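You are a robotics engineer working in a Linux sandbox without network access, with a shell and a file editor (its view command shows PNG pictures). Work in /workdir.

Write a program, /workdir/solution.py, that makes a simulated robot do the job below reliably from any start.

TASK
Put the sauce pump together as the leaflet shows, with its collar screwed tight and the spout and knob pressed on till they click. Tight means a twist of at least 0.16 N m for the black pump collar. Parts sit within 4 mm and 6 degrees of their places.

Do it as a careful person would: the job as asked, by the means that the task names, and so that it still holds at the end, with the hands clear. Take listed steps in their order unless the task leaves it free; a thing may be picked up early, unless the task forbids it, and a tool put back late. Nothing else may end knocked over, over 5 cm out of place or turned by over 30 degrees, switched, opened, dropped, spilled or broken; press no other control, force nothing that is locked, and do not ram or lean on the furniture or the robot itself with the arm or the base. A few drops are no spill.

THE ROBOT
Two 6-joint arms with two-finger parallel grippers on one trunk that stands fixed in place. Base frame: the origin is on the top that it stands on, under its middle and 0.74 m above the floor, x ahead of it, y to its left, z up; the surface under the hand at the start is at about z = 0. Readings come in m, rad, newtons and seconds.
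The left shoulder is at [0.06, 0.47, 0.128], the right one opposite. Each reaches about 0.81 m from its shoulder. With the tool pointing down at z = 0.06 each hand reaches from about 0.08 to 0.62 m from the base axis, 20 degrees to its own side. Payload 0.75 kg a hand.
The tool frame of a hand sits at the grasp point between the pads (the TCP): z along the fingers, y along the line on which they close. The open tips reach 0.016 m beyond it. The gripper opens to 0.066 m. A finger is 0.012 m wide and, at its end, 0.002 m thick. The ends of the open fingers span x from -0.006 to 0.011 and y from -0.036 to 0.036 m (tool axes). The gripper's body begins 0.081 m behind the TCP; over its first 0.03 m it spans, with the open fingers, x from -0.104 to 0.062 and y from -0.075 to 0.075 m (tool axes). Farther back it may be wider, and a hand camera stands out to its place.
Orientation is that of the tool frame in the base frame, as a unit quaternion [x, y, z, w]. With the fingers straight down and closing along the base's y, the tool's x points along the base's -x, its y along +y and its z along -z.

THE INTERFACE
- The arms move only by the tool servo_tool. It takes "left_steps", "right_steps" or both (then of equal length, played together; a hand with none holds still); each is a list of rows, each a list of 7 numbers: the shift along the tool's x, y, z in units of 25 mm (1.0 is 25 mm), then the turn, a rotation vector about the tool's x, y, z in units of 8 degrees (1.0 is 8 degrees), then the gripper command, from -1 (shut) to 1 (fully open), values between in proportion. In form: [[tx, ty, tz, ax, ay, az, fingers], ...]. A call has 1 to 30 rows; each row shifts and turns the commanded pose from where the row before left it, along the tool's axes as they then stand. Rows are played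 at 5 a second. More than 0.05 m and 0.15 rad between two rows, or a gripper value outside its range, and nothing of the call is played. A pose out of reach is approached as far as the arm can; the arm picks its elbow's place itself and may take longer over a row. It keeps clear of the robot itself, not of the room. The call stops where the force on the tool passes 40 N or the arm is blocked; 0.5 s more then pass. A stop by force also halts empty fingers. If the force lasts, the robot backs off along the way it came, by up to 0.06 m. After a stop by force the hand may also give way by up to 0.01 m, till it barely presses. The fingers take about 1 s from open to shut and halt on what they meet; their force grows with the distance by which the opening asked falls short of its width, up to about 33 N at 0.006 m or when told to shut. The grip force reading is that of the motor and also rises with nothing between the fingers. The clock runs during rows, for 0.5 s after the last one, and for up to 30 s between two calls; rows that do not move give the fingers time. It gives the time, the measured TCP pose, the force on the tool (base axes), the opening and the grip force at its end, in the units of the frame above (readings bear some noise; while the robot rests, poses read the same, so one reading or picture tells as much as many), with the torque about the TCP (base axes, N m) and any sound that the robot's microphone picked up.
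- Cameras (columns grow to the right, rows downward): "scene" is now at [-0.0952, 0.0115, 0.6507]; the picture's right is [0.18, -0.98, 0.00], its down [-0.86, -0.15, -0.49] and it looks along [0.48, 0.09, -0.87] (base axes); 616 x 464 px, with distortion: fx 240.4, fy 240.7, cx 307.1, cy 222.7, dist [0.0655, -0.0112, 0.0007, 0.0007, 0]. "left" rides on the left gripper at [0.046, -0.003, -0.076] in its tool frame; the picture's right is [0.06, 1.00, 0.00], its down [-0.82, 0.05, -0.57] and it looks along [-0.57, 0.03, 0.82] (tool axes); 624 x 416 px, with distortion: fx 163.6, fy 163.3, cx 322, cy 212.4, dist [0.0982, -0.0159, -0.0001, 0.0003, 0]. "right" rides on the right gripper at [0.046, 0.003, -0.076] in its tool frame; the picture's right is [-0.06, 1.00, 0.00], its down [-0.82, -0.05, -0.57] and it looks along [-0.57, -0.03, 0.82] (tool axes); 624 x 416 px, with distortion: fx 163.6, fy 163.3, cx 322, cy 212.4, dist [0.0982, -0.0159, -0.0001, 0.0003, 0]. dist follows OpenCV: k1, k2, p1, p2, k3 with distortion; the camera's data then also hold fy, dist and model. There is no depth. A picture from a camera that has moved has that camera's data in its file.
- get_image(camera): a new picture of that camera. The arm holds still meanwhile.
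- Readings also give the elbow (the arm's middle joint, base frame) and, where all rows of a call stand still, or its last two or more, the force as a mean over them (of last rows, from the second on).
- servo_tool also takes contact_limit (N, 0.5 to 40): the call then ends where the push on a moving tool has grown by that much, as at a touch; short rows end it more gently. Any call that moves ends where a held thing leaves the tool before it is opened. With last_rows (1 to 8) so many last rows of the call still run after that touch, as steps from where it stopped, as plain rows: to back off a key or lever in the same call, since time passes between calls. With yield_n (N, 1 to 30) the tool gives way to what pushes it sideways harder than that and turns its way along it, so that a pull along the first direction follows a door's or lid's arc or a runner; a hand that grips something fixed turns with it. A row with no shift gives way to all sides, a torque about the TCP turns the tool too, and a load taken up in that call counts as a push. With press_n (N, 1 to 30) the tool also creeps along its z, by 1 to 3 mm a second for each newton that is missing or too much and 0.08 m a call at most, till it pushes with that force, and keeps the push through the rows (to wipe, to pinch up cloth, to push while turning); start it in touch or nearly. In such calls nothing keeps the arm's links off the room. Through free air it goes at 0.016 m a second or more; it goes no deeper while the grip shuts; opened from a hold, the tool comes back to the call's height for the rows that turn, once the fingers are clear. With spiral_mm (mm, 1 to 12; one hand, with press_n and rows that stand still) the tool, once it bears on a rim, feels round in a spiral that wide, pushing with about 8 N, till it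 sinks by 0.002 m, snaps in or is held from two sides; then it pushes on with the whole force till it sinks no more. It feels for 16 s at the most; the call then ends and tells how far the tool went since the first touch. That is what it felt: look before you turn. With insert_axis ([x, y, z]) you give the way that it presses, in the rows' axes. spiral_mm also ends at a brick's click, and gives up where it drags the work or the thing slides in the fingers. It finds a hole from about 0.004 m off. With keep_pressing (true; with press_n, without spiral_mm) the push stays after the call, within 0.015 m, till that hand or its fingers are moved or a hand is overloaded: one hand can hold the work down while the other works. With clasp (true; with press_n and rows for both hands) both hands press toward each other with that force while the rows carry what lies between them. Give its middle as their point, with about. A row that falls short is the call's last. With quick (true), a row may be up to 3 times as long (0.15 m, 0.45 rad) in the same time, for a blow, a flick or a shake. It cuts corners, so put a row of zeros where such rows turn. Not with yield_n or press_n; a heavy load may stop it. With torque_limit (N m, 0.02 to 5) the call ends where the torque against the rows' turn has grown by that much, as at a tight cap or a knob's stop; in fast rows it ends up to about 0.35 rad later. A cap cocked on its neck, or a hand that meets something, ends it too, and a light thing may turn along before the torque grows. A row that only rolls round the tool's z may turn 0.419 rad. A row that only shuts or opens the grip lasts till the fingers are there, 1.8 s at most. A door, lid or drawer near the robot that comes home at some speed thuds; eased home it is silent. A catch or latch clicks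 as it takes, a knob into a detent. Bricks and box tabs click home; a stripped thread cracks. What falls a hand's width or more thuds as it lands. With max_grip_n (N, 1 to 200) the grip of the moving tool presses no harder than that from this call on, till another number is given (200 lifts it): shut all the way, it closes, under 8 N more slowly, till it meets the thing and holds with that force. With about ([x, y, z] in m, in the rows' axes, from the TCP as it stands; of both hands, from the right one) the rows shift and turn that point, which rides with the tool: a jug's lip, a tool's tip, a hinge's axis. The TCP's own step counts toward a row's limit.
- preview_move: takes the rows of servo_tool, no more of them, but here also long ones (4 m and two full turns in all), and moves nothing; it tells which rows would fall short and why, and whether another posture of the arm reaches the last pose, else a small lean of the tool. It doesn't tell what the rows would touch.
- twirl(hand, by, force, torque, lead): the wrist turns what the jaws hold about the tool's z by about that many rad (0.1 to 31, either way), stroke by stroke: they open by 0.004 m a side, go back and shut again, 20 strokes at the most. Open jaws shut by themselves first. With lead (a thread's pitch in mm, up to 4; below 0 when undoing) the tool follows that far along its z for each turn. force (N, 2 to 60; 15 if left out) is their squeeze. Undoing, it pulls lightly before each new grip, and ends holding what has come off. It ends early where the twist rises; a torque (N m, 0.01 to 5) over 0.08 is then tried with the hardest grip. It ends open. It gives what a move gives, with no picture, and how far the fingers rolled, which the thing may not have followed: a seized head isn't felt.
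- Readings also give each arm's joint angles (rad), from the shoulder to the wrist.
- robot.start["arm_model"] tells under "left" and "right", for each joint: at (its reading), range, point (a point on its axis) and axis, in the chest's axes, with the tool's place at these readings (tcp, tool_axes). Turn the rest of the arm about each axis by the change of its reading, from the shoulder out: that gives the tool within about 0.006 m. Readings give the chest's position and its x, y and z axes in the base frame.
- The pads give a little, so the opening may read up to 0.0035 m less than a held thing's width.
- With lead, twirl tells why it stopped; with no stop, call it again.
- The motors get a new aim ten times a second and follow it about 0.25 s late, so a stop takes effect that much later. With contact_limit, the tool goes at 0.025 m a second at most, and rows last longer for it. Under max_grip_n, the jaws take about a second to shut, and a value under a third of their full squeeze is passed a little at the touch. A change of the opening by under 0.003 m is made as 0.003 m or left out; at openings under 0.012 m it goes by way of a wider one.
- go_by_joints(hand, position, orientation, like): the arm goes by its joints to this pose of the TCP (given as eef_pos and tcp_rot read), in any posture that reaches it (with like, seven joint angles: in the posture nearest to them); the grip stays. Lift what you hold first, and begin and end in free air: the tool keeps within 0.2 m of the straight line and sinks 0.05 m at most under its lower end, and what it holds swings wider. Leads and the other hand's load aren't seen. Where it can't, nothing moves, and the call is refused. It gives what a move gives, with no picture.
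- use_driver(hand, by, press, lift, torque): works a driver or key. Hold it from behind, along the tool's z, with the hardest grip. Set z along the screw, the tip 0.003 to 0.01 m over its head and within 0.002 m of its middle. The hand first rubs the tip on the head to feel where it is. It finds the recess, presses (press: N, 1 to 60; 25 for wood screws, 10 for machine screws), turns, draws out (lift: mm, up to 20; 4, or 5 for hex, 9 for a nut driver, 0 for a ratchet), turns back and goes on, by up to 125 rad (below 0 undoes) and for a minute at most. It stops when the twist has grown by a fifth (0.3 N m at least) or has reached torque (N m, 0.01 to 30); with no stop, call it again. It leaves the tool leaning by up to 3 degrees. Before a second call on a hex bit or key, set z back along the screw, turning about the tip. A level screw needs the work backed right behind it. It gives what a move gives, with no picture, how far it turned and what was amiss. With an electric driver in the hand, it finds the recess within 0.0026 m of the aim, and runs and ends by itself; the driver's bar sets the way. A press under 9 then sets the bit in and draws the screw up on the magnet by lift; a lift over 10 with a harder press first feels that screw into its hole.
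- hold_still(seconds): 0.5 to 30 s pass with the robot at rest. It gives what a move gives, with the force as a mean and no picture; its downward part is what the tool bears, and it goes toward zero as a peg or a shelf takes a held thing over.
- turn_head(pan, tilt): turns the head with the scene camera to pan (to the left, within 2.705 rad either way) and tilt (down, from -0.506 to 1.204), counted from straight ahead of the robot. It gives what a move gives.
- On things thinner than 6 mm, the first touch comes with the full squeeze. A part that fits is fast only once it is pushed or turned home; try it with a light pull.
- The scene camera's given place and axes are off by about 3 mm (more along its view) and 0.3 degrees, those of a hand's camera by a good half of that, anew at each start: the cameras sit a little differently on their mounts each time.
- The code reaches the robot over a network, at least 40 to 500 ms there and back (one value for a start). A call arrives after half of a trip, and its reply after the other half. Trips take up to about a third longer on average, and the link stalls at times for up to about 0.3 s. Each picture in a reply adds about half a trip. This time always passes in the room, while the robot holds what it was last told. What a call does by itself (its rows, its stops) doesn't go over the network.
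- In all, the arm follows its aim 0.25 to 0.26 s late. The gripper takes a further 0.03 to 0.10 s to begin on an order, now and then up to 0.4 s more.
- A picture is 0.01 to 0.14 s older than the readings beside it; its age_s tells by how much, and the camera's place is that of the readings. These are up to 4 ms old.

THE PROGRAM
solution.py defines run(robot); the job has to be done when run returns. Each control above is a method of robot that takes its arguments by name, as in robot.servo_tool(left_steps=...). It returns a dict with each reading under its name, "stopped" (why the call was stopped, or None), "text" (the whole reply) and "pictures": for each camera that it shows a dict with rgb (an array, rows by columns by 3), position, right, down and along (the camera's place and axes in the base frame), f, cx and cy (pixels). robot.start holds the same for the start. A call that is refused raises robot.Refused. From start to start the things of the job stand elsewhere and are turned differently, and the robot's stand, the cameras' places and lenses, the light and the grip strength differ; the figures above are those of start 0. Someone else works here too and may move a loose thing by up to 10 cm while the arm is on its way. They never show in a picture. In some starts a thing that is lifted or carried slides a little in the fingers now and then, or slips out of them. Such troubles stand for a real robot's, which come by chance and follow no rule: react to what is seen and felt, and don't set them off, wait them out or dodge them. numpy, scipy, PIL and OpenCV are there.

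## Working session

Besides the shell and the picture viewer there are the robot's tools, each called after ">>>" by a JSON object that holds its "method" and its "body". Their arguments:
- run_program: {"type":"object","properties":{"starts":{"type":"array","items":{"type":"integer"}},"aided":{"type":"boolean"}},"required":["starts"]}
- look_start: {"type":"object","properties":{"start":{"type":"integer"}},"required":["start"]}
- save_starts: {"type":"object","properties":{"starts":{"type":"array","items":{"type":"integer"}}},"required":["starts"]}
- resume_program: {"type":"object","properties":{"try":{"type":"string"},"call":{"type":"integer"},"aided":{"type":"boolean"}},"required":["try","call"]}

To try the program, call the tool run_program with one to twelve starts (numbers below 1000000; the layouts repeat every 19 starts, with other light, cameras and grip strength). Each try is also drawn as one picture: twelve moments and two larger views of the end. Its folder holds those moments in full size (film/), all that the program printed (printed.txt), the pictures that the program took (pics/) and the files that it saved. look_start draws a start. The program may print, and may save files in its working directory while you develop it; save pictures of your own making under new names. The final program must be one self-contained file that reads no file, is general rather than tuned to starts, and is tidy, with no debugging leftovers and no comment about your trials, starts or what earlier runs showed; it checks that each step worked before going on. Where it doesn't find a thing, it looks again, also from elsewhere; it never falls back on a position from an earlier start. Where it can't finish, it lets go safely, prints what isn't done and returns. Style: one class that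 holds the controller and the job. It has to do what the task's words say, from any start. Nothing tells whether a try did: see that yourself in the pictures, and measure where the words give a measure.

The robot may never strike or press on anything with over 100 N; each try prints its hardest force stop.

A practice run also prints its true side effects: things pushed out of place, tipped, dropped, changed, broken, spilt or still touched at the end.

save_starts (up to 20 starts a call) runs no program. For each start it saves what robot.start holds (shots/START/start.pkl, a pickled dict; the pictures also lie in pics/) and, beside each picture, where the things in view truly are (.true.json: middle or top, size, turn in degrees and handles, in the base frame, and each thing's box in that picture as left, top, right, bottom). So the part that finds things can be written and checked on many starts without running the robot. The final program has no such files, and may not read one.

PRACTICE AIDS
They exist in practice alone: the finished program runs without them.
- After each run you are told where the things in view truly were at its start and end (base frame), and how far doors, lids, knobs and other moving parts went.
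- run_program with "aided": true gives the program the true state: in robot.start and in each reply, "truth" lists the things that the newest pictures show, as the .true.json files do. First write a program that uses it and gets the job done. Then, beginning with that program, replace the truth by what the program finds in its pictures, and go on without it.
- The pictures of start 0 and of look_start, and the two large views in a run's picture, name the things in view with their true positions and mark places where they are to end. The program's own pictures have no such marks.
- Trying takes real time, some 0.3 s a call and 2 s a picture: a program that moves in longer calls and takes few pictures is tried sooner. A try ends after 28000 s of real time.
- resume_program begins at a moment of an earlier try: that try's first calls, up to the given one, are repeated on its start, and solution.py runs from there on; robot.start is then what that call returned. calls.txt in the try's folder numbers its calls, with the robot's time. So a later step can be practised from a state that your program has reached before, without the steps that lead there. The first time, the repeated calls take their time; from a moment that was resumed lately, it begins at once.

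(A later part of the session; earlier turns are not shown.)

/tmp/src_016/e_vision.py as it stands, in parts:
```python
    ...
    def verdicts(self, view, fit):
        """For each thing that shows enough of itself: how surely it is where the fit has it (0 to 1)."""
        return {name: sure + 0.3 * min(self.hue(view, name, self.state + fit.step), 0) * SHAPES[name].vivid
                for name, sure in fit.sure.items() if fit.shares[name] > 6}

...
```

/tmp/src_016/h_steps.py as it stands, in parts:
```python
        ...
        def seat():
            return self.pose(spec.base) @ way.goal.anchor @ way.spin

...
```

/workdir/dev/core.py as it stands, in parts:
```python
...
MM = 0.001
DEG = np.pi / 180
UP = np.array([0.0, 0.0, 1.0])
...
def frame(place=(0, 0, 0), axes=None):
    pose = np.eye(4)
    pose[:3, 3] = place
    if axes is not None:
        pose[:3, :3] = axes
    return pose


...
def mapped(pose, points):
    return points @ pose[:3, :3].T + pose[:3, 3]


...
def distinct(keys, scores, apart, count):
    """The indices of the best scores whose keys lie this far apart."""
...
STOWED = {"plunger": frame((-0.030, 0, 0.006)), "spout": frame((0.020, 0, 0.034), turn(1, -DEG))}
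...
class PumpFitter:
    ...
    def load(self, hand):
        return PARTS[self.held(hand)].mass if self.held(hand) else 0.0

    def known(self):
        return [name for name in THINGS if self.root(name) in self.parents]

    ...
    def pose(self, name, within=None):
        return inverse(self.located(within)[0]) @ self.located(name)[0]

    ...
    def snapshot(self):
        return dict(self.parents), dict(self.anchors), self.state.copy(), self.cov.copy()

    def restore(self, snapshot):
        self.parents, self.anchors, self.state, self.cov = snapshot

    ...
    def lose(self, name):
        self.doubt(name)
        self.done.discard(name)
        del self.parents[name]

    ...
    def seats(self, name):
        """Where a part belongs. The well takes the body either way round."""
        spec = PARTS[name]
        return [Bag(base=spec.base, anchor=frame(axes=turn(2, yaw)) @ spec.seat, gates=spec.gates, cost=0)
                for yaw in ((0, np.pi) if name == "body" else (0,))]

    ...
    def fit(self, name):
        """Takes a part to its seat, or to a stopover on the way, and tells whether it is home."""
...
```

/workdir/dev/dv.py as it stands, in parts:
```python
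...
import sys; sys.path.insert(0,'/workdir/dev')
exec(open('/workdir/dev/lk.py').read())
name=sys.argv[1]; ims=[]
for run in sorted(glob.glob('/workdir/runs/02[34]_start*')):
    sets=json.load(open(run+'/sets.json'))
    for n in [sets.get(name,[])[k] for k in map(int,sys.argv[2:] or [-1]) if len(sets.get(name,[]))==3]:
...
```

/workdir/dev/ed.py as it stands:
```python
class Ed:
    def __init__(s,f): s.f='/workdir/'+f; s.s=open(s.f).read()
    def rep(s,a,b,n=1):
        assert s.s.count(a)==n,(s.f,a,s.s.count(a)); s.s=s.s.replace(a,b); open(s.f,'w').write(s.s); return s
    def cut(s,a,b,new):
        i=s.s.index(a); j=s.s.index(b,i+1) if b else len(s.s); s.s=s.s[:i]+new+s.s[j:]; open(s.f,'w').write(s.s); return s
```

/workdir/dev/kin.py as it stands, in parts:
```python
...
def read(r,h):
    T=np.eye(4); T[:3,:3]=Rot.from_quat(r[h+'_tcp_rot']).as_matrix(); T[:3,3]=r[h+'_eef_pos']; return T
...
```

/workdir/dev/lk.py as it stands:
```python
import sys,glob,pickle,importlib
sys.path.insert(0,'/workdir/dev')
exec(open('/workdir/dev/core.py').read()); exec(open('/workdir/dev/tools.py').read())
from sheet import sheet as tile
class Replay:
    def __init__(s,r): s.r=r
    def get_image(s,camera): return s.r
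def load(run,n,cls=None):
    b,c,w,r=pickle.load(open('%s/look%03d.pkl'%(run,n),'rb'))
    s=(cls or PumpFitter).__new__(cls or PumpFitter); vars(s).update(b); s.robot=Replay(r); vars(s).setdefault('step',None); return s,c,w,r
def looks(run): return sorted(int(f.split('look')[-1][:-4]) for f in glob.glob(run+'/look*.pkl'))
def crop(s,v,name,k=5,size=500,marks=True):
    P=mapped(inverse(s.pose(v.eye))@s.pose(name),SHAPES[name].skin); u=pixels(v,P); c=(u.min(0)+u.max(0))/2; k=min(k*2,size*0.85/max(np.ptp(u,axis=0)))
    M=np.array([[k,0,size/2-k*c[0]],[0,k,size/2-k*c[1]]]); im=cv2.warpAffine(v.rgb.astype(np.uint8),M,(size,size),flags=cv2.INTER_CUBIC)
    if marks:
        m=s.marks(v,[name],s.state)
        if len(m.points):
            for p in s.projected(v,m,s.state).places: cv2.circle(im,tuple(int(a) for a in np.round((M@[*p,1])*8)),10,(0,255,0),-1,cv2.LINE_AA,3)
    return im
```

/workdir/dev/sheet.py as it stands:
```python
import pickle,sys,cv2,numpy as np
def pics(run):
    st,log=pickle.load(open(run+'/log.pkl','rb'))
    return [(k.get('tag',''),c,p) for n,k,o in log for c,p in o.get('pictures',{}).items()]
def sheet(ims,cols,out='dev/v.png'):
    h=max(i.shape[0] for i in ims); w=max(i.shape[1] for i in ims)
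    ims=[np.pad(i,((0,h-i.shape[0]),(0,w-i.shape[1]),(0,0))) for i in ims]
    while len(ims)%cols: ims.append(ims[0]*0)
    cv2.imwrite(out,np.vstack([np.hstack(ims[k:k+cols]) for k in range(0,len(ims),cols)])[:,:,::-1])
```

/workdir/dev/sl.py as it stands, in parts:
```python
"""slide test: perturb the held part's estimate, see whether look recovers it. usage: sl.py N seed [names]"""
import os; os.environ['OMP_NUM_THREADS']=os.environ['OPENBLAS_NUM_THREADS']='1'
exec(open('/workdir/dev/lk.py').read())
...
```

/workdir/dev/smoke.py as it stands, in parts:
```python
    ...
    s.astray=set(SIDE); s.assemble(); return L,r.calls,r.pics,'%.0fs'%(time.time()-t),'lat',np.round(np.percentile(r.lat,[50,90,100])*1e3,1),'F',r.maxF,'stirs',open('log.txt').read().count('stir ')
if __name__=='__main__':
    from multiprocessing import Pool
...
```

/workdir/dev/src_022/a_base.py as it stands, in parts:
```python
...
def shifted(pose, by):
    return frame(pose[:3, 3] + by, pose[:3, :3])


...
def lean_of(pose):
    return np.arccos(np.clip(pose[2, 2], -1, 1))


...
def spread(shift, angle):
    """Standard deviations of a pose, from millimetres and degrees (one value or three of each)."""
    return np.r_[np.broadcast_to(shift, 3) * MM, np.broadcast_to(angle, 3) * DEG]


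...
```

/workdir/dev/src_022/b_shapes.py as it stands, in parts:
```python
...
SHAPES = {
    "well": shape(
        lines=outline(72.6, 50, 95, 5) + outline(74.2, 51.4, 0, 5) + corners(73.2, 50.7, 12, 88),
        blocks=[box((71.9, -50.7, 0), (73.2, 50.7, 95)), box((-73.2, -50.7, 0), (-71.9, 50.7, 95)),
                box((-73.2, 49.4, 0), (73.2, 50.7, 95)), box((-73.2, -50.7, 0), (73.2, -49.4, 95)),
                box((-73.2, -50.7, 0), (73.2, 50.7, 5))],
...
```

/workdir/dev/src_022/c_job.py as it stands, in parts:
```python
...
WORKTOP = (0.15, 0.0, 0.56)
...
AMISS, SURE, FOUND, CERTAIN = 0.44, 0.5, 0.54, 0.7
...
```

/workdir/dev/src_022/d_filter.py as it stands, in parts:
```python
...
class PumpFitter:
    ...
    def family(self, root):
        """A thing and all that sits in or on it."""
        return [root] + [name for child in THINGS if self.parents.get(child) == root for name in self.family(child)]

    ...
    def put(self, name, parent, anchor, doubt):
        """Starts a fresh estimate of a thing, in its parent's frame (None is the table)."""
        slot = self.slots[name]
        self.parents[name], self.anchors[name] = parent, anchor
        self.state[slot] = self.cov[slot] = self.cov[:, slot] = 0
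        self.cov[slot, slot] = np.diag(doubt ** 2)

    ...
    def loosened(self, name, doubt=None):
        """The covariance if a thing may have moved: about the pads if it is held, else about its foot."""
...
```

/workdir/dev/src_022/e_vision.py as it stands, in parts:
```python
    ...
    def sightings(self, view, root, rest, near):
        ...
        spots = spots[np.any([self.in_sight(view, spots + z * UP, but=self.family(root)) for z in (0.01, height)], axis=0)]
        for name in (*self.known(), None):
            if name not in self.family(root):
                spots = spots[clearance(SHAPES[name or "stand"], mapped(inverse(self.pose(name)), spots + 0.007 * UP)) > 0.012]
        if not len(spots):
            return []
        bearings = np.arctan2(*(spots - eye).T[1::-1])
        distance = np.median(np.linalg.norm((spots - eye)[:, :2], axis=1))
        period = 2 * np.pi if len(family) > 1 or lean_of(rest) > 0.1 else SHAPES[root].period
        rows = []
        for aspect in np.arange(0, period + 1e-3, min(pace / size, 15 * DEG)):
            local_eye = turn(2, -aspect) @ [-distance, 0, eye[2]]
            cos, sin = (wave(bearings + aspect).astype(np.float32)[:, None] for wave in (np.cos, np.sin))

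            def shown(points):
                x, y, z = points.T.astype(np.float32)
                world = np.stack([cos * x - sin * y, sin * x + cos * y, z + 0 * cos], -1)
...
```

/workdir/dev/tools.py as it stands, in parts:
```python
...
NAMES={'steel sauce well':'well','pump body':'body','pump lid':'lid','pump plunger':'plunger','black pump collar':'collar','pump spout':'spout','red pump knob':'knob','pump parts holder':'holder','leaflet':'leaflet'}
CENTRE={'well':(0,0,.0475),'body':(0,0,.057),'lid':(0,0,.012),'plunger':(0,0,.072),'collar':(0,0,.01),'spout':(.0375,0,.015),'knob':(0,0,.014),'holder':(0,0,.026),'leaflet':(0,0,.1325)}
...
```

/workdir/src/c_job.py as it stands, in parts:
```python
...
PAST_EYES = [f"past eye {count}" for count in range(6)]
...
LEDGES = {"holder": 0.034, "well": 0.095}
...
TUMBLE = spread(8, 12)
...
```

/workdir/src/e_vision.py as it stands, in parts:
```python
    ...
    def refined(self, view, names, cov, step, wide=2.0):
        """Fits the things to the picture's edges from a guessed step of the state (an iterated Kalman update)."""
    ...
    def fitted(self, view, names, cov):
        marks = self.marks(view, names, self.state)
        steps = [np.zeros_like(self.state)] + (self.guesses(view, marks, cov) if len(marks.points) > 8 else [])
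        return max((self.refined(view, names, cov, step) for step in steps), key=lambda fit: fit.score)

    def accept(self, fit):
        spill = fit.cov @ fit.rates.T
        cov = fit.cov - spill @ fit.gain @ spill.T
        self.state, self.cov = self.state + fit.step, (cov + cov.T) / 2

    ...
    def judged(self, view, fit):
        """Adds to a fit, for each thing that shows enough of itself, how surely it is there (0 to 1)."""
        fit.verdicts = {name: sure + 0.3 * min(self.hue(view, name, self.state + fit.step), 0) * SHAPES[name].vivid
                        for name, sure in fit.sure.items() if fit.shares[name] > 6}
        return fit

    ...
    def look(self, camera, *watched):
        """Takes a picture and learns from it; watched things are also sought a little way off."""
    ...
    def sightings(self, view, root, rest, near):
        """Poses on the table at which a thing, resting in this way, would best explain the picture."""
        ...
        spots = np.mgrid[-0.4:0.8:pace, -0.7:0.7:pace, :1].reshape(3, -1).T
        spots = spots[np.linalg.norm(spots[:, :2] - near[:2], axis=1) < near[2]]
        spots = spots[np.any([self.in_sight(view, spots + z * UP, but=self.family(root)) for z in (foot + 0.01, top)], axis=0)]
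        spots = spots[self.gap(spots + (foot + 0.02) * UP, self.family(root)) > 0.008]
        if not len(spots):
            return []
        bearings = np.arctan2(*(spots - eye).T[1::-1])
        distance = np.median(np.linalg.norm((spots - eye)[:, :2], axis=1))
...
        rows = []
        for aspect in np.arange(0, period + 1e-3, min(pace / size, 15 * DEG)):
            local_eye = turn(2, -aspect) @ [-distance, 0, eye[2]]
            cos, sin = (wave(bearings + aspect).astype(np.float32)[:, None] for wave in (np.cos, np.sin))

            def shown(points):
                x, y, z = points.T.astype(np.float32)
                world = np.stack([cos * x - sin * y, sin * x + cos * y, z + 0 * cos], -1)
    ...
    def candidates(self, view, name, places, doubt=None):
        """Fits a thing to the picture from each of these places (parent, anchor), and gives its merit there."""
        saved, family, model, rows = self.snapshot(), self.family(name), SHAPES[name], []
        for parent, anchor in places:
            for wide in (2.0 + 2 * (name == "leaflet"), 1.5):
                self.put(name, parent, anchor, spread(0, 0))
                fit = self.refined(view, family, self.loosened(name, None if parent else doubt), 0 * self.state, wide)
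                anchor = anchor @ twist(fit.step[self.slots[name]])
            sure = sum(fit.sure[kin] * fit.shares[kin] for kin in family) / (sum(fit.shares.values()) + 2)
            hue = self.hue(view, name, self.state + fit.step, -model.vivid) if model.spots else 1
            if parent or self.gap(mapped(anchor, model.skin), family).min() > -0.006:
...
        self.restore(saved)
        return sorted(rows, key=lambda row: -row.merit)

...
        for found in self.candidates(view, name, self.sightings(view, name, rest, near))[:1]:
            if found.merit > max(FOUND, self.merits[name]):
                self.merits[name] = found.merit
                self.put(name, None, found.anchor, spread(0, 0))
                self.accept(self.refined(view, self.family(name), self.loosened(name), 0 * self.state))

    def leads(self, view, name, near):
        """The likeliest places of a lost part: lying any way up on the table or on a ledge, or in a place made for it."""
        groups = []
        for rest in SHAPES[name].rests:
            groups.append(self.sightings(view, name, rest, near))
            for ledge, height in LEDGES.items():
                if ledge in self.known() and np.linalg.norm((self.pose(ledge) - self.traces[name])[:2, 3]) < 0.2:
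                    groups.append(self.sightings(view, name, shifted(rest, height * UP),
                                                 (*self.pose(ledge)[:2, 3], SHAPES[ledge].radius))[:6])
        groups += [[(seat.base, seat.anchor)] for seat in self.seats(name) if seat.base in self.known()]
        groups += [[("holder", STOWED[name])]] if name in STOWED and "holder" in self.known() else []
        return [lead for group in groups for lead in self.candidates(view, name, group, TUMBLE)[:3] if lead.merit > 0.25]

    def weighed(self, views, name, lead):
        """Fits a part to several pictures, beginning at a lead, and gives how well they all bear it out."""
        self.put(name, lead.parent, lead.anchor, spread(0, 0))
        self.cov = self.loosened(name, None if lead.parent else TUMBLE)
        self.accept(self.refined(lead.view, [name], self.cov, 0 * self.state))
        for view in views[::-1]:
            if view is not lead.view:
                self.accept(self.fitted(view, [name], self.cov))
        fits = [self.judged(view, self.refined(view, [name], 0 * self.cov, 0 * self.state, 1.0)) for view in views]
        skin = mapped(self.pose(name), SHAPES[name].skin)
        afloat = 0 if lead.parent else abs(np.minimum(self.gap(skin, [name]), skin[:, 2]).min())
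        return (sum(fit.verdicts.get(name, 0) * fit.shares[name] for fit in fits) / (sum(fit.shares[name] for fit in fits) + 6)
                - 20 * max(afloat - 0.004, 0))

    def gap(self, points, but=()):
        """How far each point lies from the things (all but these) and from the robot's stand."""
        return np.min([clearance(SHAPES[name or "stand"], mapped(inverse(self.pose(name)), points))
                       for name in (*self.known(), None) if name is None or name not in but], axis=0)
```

```bash
cd /workdir && cat > /tmp/e1.py <<'EOF'
exec(open('dev/ed.py').read())
e=Ed('src/e_vision.py')
e.rep("period = 2 * np.pi if len(family) > 1 or lean_of(rest) > 0.1 else SHAPES[root].period",
      "period = 2 * np.pi if len(family) > 1 or abs(rest[2, 2]) < 0.99 else SHAPES[root].period")
e.rep("rows.append(Bag(merit=sure + 0.15 * (1 + model.vivid) * (hue - 1), parent=parent, anchor=anchor))",
      "rows.append(Bag(merit=sure + 0.15 * (1 + model.vivid) * (hue - 1), parent=parent, anchor=anchor, view=view))")
e.cut("    def find(self","    def leads(",'''    def find(self, view, name):
        """Seeks a thing on the table, round its last place if it had one. If it is not found, all stays as it was."""
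        trace = self.traces.get(name)
        rest, near = (np.eye(4), WORKTOP) if trace is None else (shifted(trace, trace[:3, 3] * [-1, -1, 0]), (*trace[:2, 3], 0.14))
        for found in self.candidates(view, name, self.sightings(view, name, rest, near))[:1]:
            if found.merit > max(FOUND, self.merits[name]):
                self.merits[name] = found.merit
                self.put(name, None, found.anchor, spread(0, 0))
                self.accept(self.refined(view, self.family(name), self.loosened(name), 0 * self.state))

''')
EOF
python3 /tmp/e1.py; sed -n 1,60p runs/023_start1/log.txt | cut -c1-160 | head -5; for r in runs/02[34]_start*; do grep DROP $r/log.txt | cut -c1-140; done; grep -n "look\|!!\|lose" runs/022_start64/log.txt | awk '$1+0>=0' | sed -n '/!! .*slipped/,$p' | head -20 | cut -c1-170;  grep -n "look\|!!\|lose" runs/022_start65/log.txt | sed -n '/!! .*slipped/,$p' | head -20 | cut -c1-170
```

```text
  0     0  survey
  0     0   park left
  0     0    travel left [260.0 500.0 330.0 y0 l180.0]
  0     0     regain_aim left
  2     5     glide left z 331.3 err [0.3 0.8 1.3] 0.5 F [ 5.1 -0.4  4.3] w 66.0 T 0.01
 35    90  DROP lid [260.0 140.0 124.5 y-104 l0.0] [([0.254, 0.141, 0.012], 0)]
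 55   127  DROP collar [320.0 -280.0 65.1 y-120 l0.0] [([0.328, -0.286, 0.01], 0)]
 70   154  DROP spout [180.0 -200.0 103.1 y-128 l0.0] [([0.19, -0.277, 0.007], 90)]
 85   181  DROP plunger [400.0 -100.0 129.3 y-37 l0.0] [([0.329, -0.12, 0.011], 88)]
101   212  DROP body [320.0 320.0 58.7 y159 l0.0] [([0.344, 0.407, 0.017], 92)]
118   251  DROP knob [220.0 -320.0 136.8 y-159 l30.0] [([0.28, -0.361, 0.016], 59)]
 47   128  DROP plunger [180.0 -120.0 66.1 y-134 l0.0] [([0.262, -0.095, 0.011], 88)]
 62   160  DROP collar [240.0 -300.0 155.2 y58 l0.0] [([-1.116, -0.969, -0.719], 36)]
 80   215  DROP lid [140.0 120.0 116.0 y-63 l0.0] [([0.141, 0.122, 0.012], 0)]
 97   258  DROP body [440.0 300.0 142.2 y-138 l55.0] [([0.448, 0.311, 0.017], 92)]
113   298  DROP spout [220.0 20.0 135.8 y-100 l30.0] [([0.243, 0.009, 0.007], 90)]
 35    84  DROP lid [300.0 280.0 140.3 y142 l0.0] [([0.299, 0.275, 0.012], 0)]
 70   152  DROP spout [300.0 -260.0 169.8 y-173 l30.0] [([0.293, -0.296, 0.013], 177)]
 86   185  DROP knob [400.0 0.0 123.3 y84 l30.0] [([0.311, -0.038, 0.016], 61)]
104   223  DROP plunger [180.0 -280.0 110.5 y152 l0.0] [([0.31, -0.33, 0.014], 86)]
120   255  DROP collar [200.0 180.0 161.9 y31 l55.0] [([0.183, 0.163, 0.01], 0)]
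 36   102  DROP body [180.0 120.0 96.1 y-142 l55.0] [([0.136, 0.097, 0.017], 92)]
 60   155  DROP knob [180.0 -160.0 163.6 y27 l0.0] [([-0.32, 0.283, -0.72], 98)]
 76   190  DROP lid [400.0 220.0 87.1 y7 l0.0] [([0.398, 0.218, 0.012], 0)]
 92   227  DROP plunger [340.0 -320.0 158.0 y-145 l0.0] [([0.338, -0.225, 0.011], 88)]
107   260  DROP spout [260.0 -60.0 148.7 y-5 l30.0] [([0.133, 0.032, 0.023], 89)]
 37   102  DROP lid [180.0 120.0 92.1 y-104 l0.0] [([0.186, 0.122, 0.012], 0)]
 53   139  DROP collar [160.0 280.0 65.0 y60 l30.0] [([0.704, 1.544, -0.726], 169)]
 72   181  DROP knob [380.0 220.0 148.2 y108 l0.0] []
 92   224  DROP spout [260.0 -120.0 157.1 y8 l30.0] []
109   268  DROP body [200.0 20.0 69.4 y-171 l0.0] []
125   303  DROP plunger [140.0 -260.0 96.9 y-44 l0.0] []
 37    88  DROP spout [160.0 -60.0 57.6 y-59 l0.0] [([0.187, -0.094, 0.007], 90)]
 56   120  DROP plunger [260.0 -320.0 141.3 y-148 l0.0] [([0.347, -0.367, 0.011], 88)]
 74   158  DROP knob [420.0 220.0 151.3 y98 l55.0] [([0.219, -0.038, 0.02], 98)]
 91   192  DROP collar [440.0 -300.0 87.4 y163 l55.0] [([0.445, -0.285, 0.01], 0)]
111   230  DROP body [160.0 220.0 84.1 y-151 l0.0] [([0.118, 0.302, 0.017], 92)]
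126   255  DROP lid [260.0 320.0 112.3 y176 l0.0] [([0.268, 0.316, 0.03], 15)]
 35   100  DROP body [360.0 240.0 154.4 y-20 l0.0] [([0.328, 0.242, 0.057], 0)]
 51   136  DROP spout [240.0 -180.0 99.0 y-123 l0.0] [([0.212, -0.215, 0.007], 90)]
 66   166  DROP knob [280.0 0.0 65.2 y56 l0.0] []
 83   211  DROP collar [440.0 -340.0 71.5 y55 l0.0] []
102   264  DROP lid [440.0 340.0 146.4 y28 l0.0] []
118   299  DROP plunger [320.0 -100.0 70.8 y-132 l30.0] []
 37   100  DROP spout [320.0 0.0 98.8 y-15 l30.0] [([0.29, -0.132, 0.007], 90)]
 54   136  DROP lid [180.0 240.0 67.4 y22 l0.0] [([0.175, 0.243, 0.012], 0)]
 70   166  DROP plunger [200.0 -120.0 152.3 y-142 l0.0] [([0.202, -0.123, 0.072], 0)]
 85   193  DROP collar [200.0 -220.0 65.3 y-28 l0.0] [([0.252, -0.269, 0.01], 180)]
101   225  DROP body [300.0 140.0 92.0 y164 l30.0] [([0.277, 0.204, 0.065], 9)]
118   264  DROP knob [420.0 -320.0 90.2 y51 l0.0] [([0.422, -0.349, 0.016], 59)]
 40    94  DROP knob [360.0 -340.0 51.1 y78 l0.0] []
 56   133  DROP lid [300.0 300.0 157.4 y-57 l0.0] []
 71   161  DROP body [180.0 -60.0 125.3 y-131 l0.0] []
 87   193  DROP plunger [300.0 -140.0 128.5 y-120 l0.0] []
103   225  DROP spout [140.0 -300.0 60.7 y125 l0.0] []
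119   256  DROP collar [200.0 200.0 129.9 y89 l55.0] [([0.218, 0.276, 0.021], 90)]
 36    92  DROP collar [160.0 -120.0 128.7 y179 l55.0] []
 57   136  DROP plunger [440.0 140.0 101.9 y-175 l55.0] []
 74   170  DROP lid [200.0 180.0 110.3 y139 l0.0] []
 90   201  DROP body [380.0 320.0 165.8 y-147 l30.0] []
106   234  DROP knob [160.0 20.0 105.0 y-135 l30.0] []
127   274  DROP spout [220.0 -220.0 126.8 y-3 l30.0] []
 39    89  DROP knob [240.0 -180.0 136.7 y30 l0.0] [([0.466, 0.073, 0.014], 180)]
 57   124  DROP collar [440.0 -280.0 152.2 y167 l30.0] []
 74   161  DROP body [280.0 280.0 138.3 y147 l30.0] []
 89   188  DROP lid [200.0 160.0 135.3 y63 l0.0] []
105   222  DROP plunger [180.0 -280.0 95.3 y-3 l30.0] []
120   251  DROP spout [280.0 -340.0 161.3 y-76 l55.0] []
282:139   326     !! raise_hand Trouble('the plunger has slipped out of the fingers')
283:139   326    !! pick Trouble('the plunger has slipped out of the fingers')
284:139   326   !! fit Trouble('the plunger has slipped out of the fingers')
291:143   334    look scene well:0.92 holder:0.89 leaflet:0.91 body:0.88 lid:0.88 collar:0.91 spout:0.88 knob:0.90 | err 
292:144   334    look left well:0.84 body:0.79 lid:0.83 | err 
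295:145   334    look right well:0.87 holder:0.87 leaflet:0.87 body:0.87 lid:0.87 spout:0.84 | err 
310:148   340      look right well:0.87 holder:0.86 leaflet:0.80 body:0.86 lid:0.85 plunger:0.89 spout:0.84 | err plunger(0.3 -0.3 0.1 0.0 0.5) holder(0.4 -0.6 0.0 -0.6 0
313:150   344      look right well:0.87 holder:0.88 leaflet:0.83 body:0.82 lid:0.88 plunger:0.89 spout:0.82 | err plunger(0.4 -0.1 -0.1 0.0 0.5) holder(0.4 -0.5 0.0 -0.6 
317:153   350      look right well:0.85 holder:0.88 leaflet:0.82 lid:0.87 plunger:0.88 spout:0.82 | err plunger(0.4 -0.0 -0.2 0.0 0.6) holder(0.4 -0.5 0.0 -0.6 0.0)
320:155   353      look right well:0.86 holder:0.87 leaflet:0.88 lid:0.87 plunger:0.89 spout:0.82 | err plunger(0.5 0.0 -0.2 0.0 0.6) holder(0.4 -0.5 0.0 -0.6 0.0)
323:157   356      look right well:0.88 holder:0.87 leaflet:0.86 lid:0.87 plunger:0.89 spout:0.80 | err plunger(0.5 0.1 -0.2 0.0 0.6) holder(0.4 -0.4 0.0 -0.6 0.0)
328:160   363     look right well:0.87 holder:0.87 leaflet:0.88 body:0.86 lid:0.87 plunger:0.88 spout:0.85 | err plunger(1.3 -0.3 -0.6 0.0 1.1)
337:162   369      look right leaflet:0.89 body:0.85 lid:0.84 plunger:0.86 | err body(1.2 -1.3 -0.5 -0.4 1.1) plunger(2.4 0.1 -0.3 0.0 -0.7)
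340:163   369      look scene well:0.91 holder:0.89 leaflet:0.90 body:0.88 lid:0.88 plunger:0.86 collar:0.91 spout:0.88 knob:0.90 | err plunger(2.3 -0.1 -0.2 0.0 -0.8)
345:167   377      look right leaflet:0.84 body:0.87 lid:0.85 plunger:0.85 | err body(1.1 -1.3 -0.5 -0.3 1.1) plunger(2.4 0.2 -0.4 0.0 -0.8)
376:196   424      look right leaflet:0.84 body:0.83 lid:0.80 plunger:0.82 | err plunger(1.3 -0.2 -0.3 0.0 -0.0)
384:200   433     look right leaflet:0.90 body:0.84 lid:0.85 plunger:0.85 | err plunger(1.5 -0.7 -1.0 0.0 0.2)
390:201   433    look scene well:0.91 holder:0.89 leaflet:0.90 body:0.88 lid:0.89 plunger:0.88 collar:0.91 spout:0.88 knob:0.90 | err 
402:203   439      look right well:0.86 holder:0.89 leaflet:0.89 body:0.90 lid:0.89 plunger:0.88 collar:0.89 spout:0.66 knob:0.88 | err collar(-0.5 0.3 0.0 0.0 0.0)
404:205   443      look right well:0.81 leaflet:0.89 body:0.87 lid:0.88 collar:0.89 knob:0.87 | err collar(-0.6 0.4 0.0 0.0 0.0)
275:138   264     !! raise_hand Trouble('the plunger has slipped out of the fingers')
276:138   264    !! pick Trouble('the plunger has slipped out of the fingers')
277:138   264   !! fit Trouble('the plunger has slipped out of the fingers')
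284:142   271    look scene well:0.92 holder:0.88 leaflet:0.90 body:0.87 lid:0.85 collar:0.90 spout:0.88 knob:0.90 | err 
285:143   271    look left well:0.84 holder:0.84 lid:0.88 spout:0.80 | err 
300:146   275      look right well:0.90 holder:0.87 leaflet:0.81 lid:0.73 plunger:0.87 spout:0.81 | err plunger(-0.4 -0.1 -0.8 0.0 0.6) holder(-0.8 -0.6 0.0 -0.5 0.0)
303:148   278      look right well:0.90 holder:0.87 leaflet:0.74 plunger:0.86 spout:0.83 | err plunger(-0.4 -0.1 -0.7 0.0 0.7) holder(-0.8 -0.6 0.0 -0.5 0.0)
307:151   283      look right well:0.89 holder:0.87 leaflet:0.78 plunger:0.86 spout:0.82 | err plunger(-0.5 -0.2 -0.6 0.0 0.7) holder(-0.9 -0.7 0.0 -0.5 0.0)
312:154   289     look right well:0.89 holder:0.87 leaflet:0.80 plunger:0.86 spout:0.79 | err plunger(0.5 -0.5 -0.6 0.0 -0.1)
321:155   292       lose plunger
323:155   292      !! travel Trouble('the plunger has slipped out of the fingers')
324:155   292     !! lower Trouble('the plunger has slipped out of the fingers')
325:155   292    !! deliver Trouble('the plunger has slipped out of the fingers')
326:155   292   !! fit Trouble('the plunger has slipped out of the fingers')
333:159   300    look scene well:0.92 holder:0.89 leaflet:0.91 body:0.88 lid:0.87 collar:0.90 spout:0.88 knob:0.90 | err 
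334:160   300    look left well:0.84 holder:0.81 lid:0.89 spout:0.81 | err 
337:161   300    look right well:0.85 holder:0.88 leaflet:0.88 body:0.65 lid:0.84 spout:0.80 | err 
354:165   314      look left holder:0.86 leaflet:0.74 plunger:0.39 collar:0.89 spout:0.77 | err plunger(18.5 36.9 42.0 0.0 -111.0)
355:166   314      look scene well:0.92 holder:0.88 leaflet:0.90 body:0.88 lid:0.87 plunger:0.80 collar:0.90 spout:0.87 knob:0.90 | err plunger(21.7 54.1 42.0 0.0 -111.0)
357:168   319      look left holder:0.86 leaflet:0.74 plunger:0.41 collar:0.88 spout:0.79 | err plunger(21.7 54.2 42.0 0.0 -111.0)
```

```bash
cd /workdir && cat > /tmp/e2.py <<'EOF'
exec(open('dev/ed.py').read())
e=Ed('src/e_vision.py')
e.cut("    def leads(","    def gap(",'''    def leads(self, view, name, near):
        """The likeliest places of a lost part: lying any way up on the table or on a ledge, or in a place made for it."""
        groups = [[(seat.base, seat.anchor)] for seat in self.seats(name) if seat.base in self.known()]
        groups += [[("holder", STOWED[name])]] if name in STOWED and "holder" in self.known() else []
        for rest in SHAPES[name].rests:
            groups.append(self.sightings(view, name, rest, near))
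            for ledge, height in LEDGES.items():
                if ledge in self.known() and np.linalg.norm(self.pose(ledge)[:2, 3] - near[:2]) < 0.2:
                    groups.append(self.sightings(view, name, shifted(rest, height * UP),
                                                 (*self.pose(ledge)[:2, 3], SHAPES[ledge].radius))[:6])
        leads = [lead for group in groups for lead in self.candidates(view, name, group, TUMBLE)[:3]]
        return sorted(leads, key=lambda lead: -lead.merit)[:10]

    def weigh(self, views, name, lead):
        """Fits a part to several pictures, beginning at a lead, and notes how well they all bear it out."""
        saved = self.snapshot()
        self.put(name, lead.parent, lead.anchor, spread(0, 0))
        self.cov = self.loosened(name, None if lead.parent else TUMBLE)
        self.accept(self.refined(lead.view, [name], self.cov, 0 * self.state))
        for view in views[::-1]:
            if view is not lead.view:
                self.accept(self.fitted(view, [name], self.cov))
        fits = [self.judged(view, self.refined(view, [name], 0 * self.cov, 0 * self.state, 1.0)) for view in views]
        shares = np.array([fit.shares[name] for fit in fits])
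        skin = mapped(self.pose(name), SHAPES[name].skin)
        afloat = 0 if lead.parent else abs(np.minimum(self.gap(skin, [name]), skin[:, 2]).min())
        lead.merit = shares @ [fit.verdicts.get(name, 0) for fit in fits] / (shares.sum() + 6) - 20 * max(afloat - 0.004, 0)
        lead.shown, lead.pose, lead.middle, lead.outcome = (shares > 15).sum(), self.pose(name), skin.mean(0), self.snapshot()
        self.restore(saved)

''')
EOF
python3 /tmp/e2.py
cat > dev/h1.py <<'EOF'
"""offline: hunt on the recorded drops. usage: h1.py [name]"""
import os; os.environ['OMP_NUM_THREADS']=os.environ['OPENBLAS_NUM_THREADS']='1'
import sys; sys.path.insert(0,'/workdir/dev')
exec(open('/workdir/dev/lk.py').read())
cv2.setNumThreads(1)
def pad(s):
    if PAST_EYES[0] in s.slots: return
    n=len(s.state); m=n+6*len(PAST_EYES)
    for k,e in enumerate(PAST_EYES): s.slots[e]=slice(n+6*k,n+6*k+6)
    s.state=np.r_[s.state,np.zeros(m-n)]; c=np.zeros((m,m)); c[:n,:n]=s.cov; s.cov=c
    s.traces={k:frame(v) for k,v in s.traces.items()}
def cases():
    out=[]
    for run in sorted(glob.glob('/workdir/runs/02[34]_start*')):
        sets=json.load(open(run+'/sets.json'))
        out+=[(run,name,[sets['scene']]+ns) for name,ns in sets.items() if name!='scene' and len(ns)>=2]
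    return out+[('/workdir/runs/022_start65','plunger',[159,165,168])]
def setup(case):
    run,name,ns=case; views=[]; cams=[]; truth=None
    for n in ns:
        s,c,w,r=load(run,n); pad(s)
        if name in s.parents: s.lose(name)
        v=s.look(c); views.append(v); cams.append(s.pose(v.eye))
        truth=next((t for t in r['truth'] if NAMES.get(t['name'])==name),truth)
    for v,cam,eye in zip(views,cams,PAST_EYES): s.put(eye,None,cam,spread(.7,.15)); v.eye=eye
    return s,views,truth
def one(case):
    run,name,ns=case; s,views,truth=setup(case); leads=[]; out=['%s %s true tilt %d z %.0f'%(run.split('/')[-1],name,truth['tilt'],truth['centre'][2]/MM)]
    near=np.r_[s.traces[name][:2,3],.2]
    for k in range(len(views)):
        t=time.time(); leads+=s.leads(views[k],name,np.array(WORKTOP) if k==0 else near); t1=time.time()
        for l in leads: s.weigh(views[:k+1],name,l)
        leads.sort(key=lambda l:-l.merit)
        keys=np.array([np.r_[l.middle/.01,l.pose[:3,2]*5,l.pose[:3,0]*5*bool(SHAPES[name].period)] for l in leads])
        leads=[leads[i] for i in distinct(keys,np.array([l.merit for l in leads]),1,6)]
        def d(l): return np.linalg.norm(mapped(l.pose,np.array(CENTRE[name]))-truth['centre'])/MM
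        def ok(l): return d(l)<12 and abs(lean_of(l.pose)/DEG-truth['tilt'])<15
        out.append('   %d %s'%(k,'GOOD' if ok(leads[0]) else 'bad ')+' '.join('%s%.2f/%d(%.0fmm %.0f)'%('*'*int(ok(l)),l.merit,l.shown,d(l),lean_of(l.pose)/DEG) for l in leads[:4])+' %.0f+%.0fs'%(t1-t,time.time()-t1))
    s.restore(leads[0].outcome); ims=[crop(s,v,name,size=260) for v in views]
    return '\n'.join(out),ims+[ims[0]*0]*(4-len(ims))
if __name__=='__main__':
    from multiprocessing import Pool
    C=[c for c in cases() if len(sys.argv)<2 or c[1] in sys.argv[1:]]; C.sort(key=lambda c:c[1]); ims={}
    with Pool(2) as p:
        for c,(o,im) in zip(C,p.imap(one,C)): print(o,flush=True); ims.setdefault(c[1],[]).extend(im)
    for n,im in ims.items(): tile(im,8,'/workdir/dev/h_%s.png'%n)
EOF
cat src/*.py > dev/core.py && time timeout 560 python3 dev/h1.py spout plunger
```

```text
023_start1 plunger true tilt 88 z 11
   0 bad 0.66/1(179mm 3) 0.64/1(564mm 76) 0.62/1(258mm 2) 0.62/1(216mm 97) 4+0s
   1 GOOD*0.70/1(2mm 88) 0.65/2(178mm 2) 0.65/1(130mm 90) 0.62/1(258mm 2) 3+1s
   2 GOOD*0.74/2(1mm 88) 0.66/2(229mm 99) 0.55/2(237mm 2) 0.54/1(137mm 88) 3+1s
   3 GOOD*0.74/3(1mm 88) 0.62/3(230mm 89) 0.59/3(212mm 105) 0.54/3(65mm 84) 3+2s
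023_start2 plunger true tilt 88 z 11
   0 bad 0.65/1(176mm 8) 0.59/1(466mm 89) 0.58/1(148mm 9) 0.54/1(446mm 7) 4+0s
   1 GOOD*0.75/2(1mm 88) 0.68/2(15mm 75) 0.64/2(463mm 87) 0.54/2(18mm 84) 3+1s
   2 GOOD*0.74/2(1mm 88) 0.64/2(463mm 87) 0.62/3(16mm 75) 0.61/2(122mm 5) 2+1s
   3 GOOD*0.77/3(1mm 88) *0.70/4(6mm 101) 0.64/2(463mm 87) 0.59/4(19mm 85) 3+1s
023_start3 plunger true tilt 86 z 14
   0 bad 0.66/1(326mm 82) 0.66/1(641mm 4) 0.63/1(340mm 76) 0.62/1(315mm 93) 4+0s
   1 bad 0.66/1(641mm 4) 0.63/1(340mm 76) 0.62/1(315mm 93) 0.62/2(334mm 75) 4+1s
   2 bad 0.63/1(641mm 4) 0.60/1(317mm 92) 0.59/1(664mm 94) 0.59/1(721mm 82) 3+1s
   3 GOOD*0.67/3(4mm 91) 0.63/1(641mm 4) 0.59/1(664mm 94) 0.59/1(721mm 82) 4+2s
024_start10 plunger true tilt 88 z 11
   0 GOOD*0.63/1(9mm 90) 0.62/1(354mm 2) 0.61/1(424mm 95) 0.58/1(434mm 9) 4+0s
   1 GOOD*0.76/2(7mm 93) *0.69/2(5mm 86) 0.62/1(354mm 2) 0.60/2(424mm 93) 2+1s
   2 GOOD*0.82/3(1mm 89) *0.80/3(5mm 97) *0.71/3(4mm 86) 0.62/1(354mm 2) 4+1s
   3 GOOD*0.81/4(1mm 89) *0.80/4(5mm 96) 0.79/3(423mm 97) 0.64/2(356mm 2) 4+2s
024_start13 plunger true tilt 88 z 11
   0 bad 0.73/1(438mm 89) 0.72/1(439mm 72) 0.71/1(476mm 4) 0.70/1(484mm 76) 5+0s
   1 bad 0.73/1(438mm 89) 0.72/1(439mm 72) 0.71/1(476mm 4) 0.70/1(484mm 76) 2+0s
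   2 GOOD*0.80/3(2mm 89) 0.73/1(438mm 89) 0.72/1(439mm 72) 0.71/1(476mm 4) 3+1s
   3 GOOD*0.82/4(1mm 88) 0.73/1(438mm 89) *0.72/4(6mm 94) 0.72/1(439mm 72) 3+1s
024_start5 plunger true tilt 0 z 72
   0 bad 0.71/1(148mm 66) 0.70/1(187mm 5) 0.69/1(196mm 86) 0.67/1(136mm 77) 6+0s
   1 GOOD*0.79/2(3mm 0) 0.70/1(187mm 5) 0.69/1(196mm 86) 0.67/1(136mm 77) 4+1s
   2 GOOD*0.79/2(3mm 0) 0.71/2(160mm 90) 0.70/1(187mm 5) 0.67/1(136mm 77) 4+1s
   3 GOOD*0.81/3(2mm 0) 0.72/1(163mm 90) 0.67/1(136mm 77) 0.64/2(179mm 6) 4+2s
022_start65 plunger true tilt 111 z 30
   0 bad 0.71/1(296mm 81) 0.56/0(289mm 102) 0.56/1(82mm 0) 0.53/1(606mm 2) 3+0s
   1 GOOD*0.72/1(3mm 109) 0.71/1(296mm 81) 0.56/0(289mm 102) 0.56/2(66mm 90) 2+1s
   2 GOOD*0.74/2(4mm 114) 0.71/1(296mm 81) 0.63/3(10mm 87) 0.56/0(289mm 102) 3+2s
023_start1 spout true tilt 90 z 7
   0 bad 0.71/1(312mm 83) 0.71/1(236mm 5) 0.69/1(284mm 108) 0.67/1(260mm 76) 9+0s
   1 GOOD*0.78/2(2mm 79) 0.66/1(312mm 82) 0.62/1(232mm 3) 0.62/1(225mm 15) 8+1s
   2 GOOD*0.78/3(1mm 84) *0.75/3(3mm 95) 0.75/3(1mm 107) 0.70/2(277mm 124) 8+1s
   3 GOOD*0.78/4(2mm 86) 0.71/2(279mm 118) 0.70/4(1mm 108) 0.66/1(312mm 82) 9+1s
023_start2 spout true tilt 90 z 7
   0 bad 0.70/1(363mm 8) 0.70/1(348mm 22) 0.66/1(389mm 107) 0.65/1(126mm 82) 10+0s
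   1 GOOD*0.80/2(1mm 91) 0.73/2(127mm 13) 0.72/2(359mm 13) 0.71/2(346mm 24) 8+1s
   2 GOOD*0.80/3(2mm 91) 0.77/3(362mm 13) 0.76/2(167mm 8) 0.74/3(126mm 13) 8+1s
   3 bad 0.77/3(362mm 14) 0.76/2(166mm 8) 0.75/3(126mm 13) 0.74/2(177mm 97) 8+2s
023_start3 spout true tilt 93 z 8
   0 bad 0.70/1(384mm 62) 0.70/1(377mm 27) 0.68/1(341mm 24) 0.64/1(377mm 13) 9+0s
   1 bad 0.70/1(384mm 62) 0.70/1(377mm 27) 0.69/2(42mm 11) 0.68/1(341mm 24) 7+0s
   2 bad 0.68/1(341mm 24) 0.68/2(42mm 11) 0.67/2(383mm 62) 0.66/2(51mm 6) 8+1s
   3 bad 0.69/3(41mm 11) 0.68/1(341mm 24) 0.67/2(383mm 62) 0.66/3(51mm 6) 10+2s
024_start10 spout true tilt 89 z 23
   0 bad 0.69/1(83mm 71) 0.68/1(79mm 11) 0.67/1(309mm 147) 0.66/1(53mm 157) 9+0s
   1 GOOD*0.78/2(12mm 92) 0.73/2(85mm 76) 0.73/2(53mm 160) 0.71/2(69mm 168) 7+1s
   2 GOOD*0.83/3(2mm 89) 0.76/3(59mm 160) *0.75/3(6mm 75) 0.75/3(81mm 8) 7+2s
   3 GOOD*0.84/4(2mm 89) 0.76/4(55mm 157) 0.76/4(70mm 83) 0.75/4(62mm 147) 6+2s
024_start13 spout true tilt 90 z 7
   0 bad 0.75/1(168mm 10) 0.74/1(173mm 7) 0.74/1(166mm 9) 0.73/1(170mm 96) 11+0s
   1 bad 0.77/2(172mm 5) 0.74/1(173mm 7) 0.73/2(180mm 19) 0.72/2(179mm 163) 8+1s
   2 GOOD*0.83/2(1mm 90) 0.72/1(141mm 95) 0.70/2(2mm 158) 0.69/3(180mm 163) 8+1s
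   3 GOOD*0.85/3(1mm 91) 0.72/1(141mm 95) 0.69/3(181mm 164) 0.69/2(151mm 178) 7+1s
024_start5 spout true tilt 90 z 7
   0 bad 0.74/1(235mm 88) 0.74/1(239mm 93) 0.74/1(223mm 14) 0.74/1(235mm 5) 15+0s
   1 GOOD*0.74/2(6mm 94) 0.74/1(235mm 88) 0.74/1(239mm 93) 0.74/1(223mm 14) 5+1s
   2 GOOD*0.79/3(5mm 92) 0.74/1(235mm 88) 0.74/1(239mm 93) 0.74/1(223mm 14) 4+1s
   3 GOOD*0.79/4(5mm 91) 0.74/1(235mm 88) 0.74/1(239mm 93) 0.74/1(223mm 14) 5+1s
real	2m52.984s
user	5m35.872s
sys	0m0.504s
```

```bash
cd /workdir && cat > dev/h2.py <<'EOF'
import sys; sys.path.insert(0,'/workdir/dev')
exec(open('/workdir/dev/lk.py').read())
ims=[]
for run,n1 in [('runs/023_start3',None),('runs/024_start13',None),('runs/022_start65',159)]:
    n1=n1 or json.load(open(run+'/sets.json'))['scene']
    sc=[n for n in looks(run) if load(run,n)[1]=='scene']
    a=load(run,sc[0])[3]['pictures']['scene']; b=load(run,n1)[3]['pictures']['scene']
    print(run,sc[:6],n1,a['along'],b['along'],a['rgb'].mean(),b['rgb'].mean())
    A,B=(cv2.GaussianBlur(x['rgb'].astype(np.float32),(0,0),.8) for x in (a,b))
    d=np.abs(np.sqrt(A+6)-np.sqrt(B+6)).mean(2)*16
    ims+=[a['rgb'],b['rgb'],np.dstack([np.clip(d*12,0,255).astype(np.uint8)]*3)]
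tile(ims,3,'dev/v.png')
EOF
python3 dev/h2.py
```

```text
runs/023_start3 [6, 22, 37, 53, 72, 88] 123 [ 0.5237  0.0007 -0.8519] [ 0.5237  0.0007 -0.8519] 142.74868567136886 142.61543234064786
runs/024_start13 [6, 8, 24, 39, 58, 76] 129 [ 0.5229 -0.0005 -0.8524] [ 0.5254 -0.0006 -0.8509] 147.66626198872967 147.1479278623675
runs/022_start65 [6, 22, 41, 81, 94, 128] 159 [ 0.5227  0.     -0.8525] [ 0.5227  0.     -0.8525] 124.0405202735483 120.63451751194208
```

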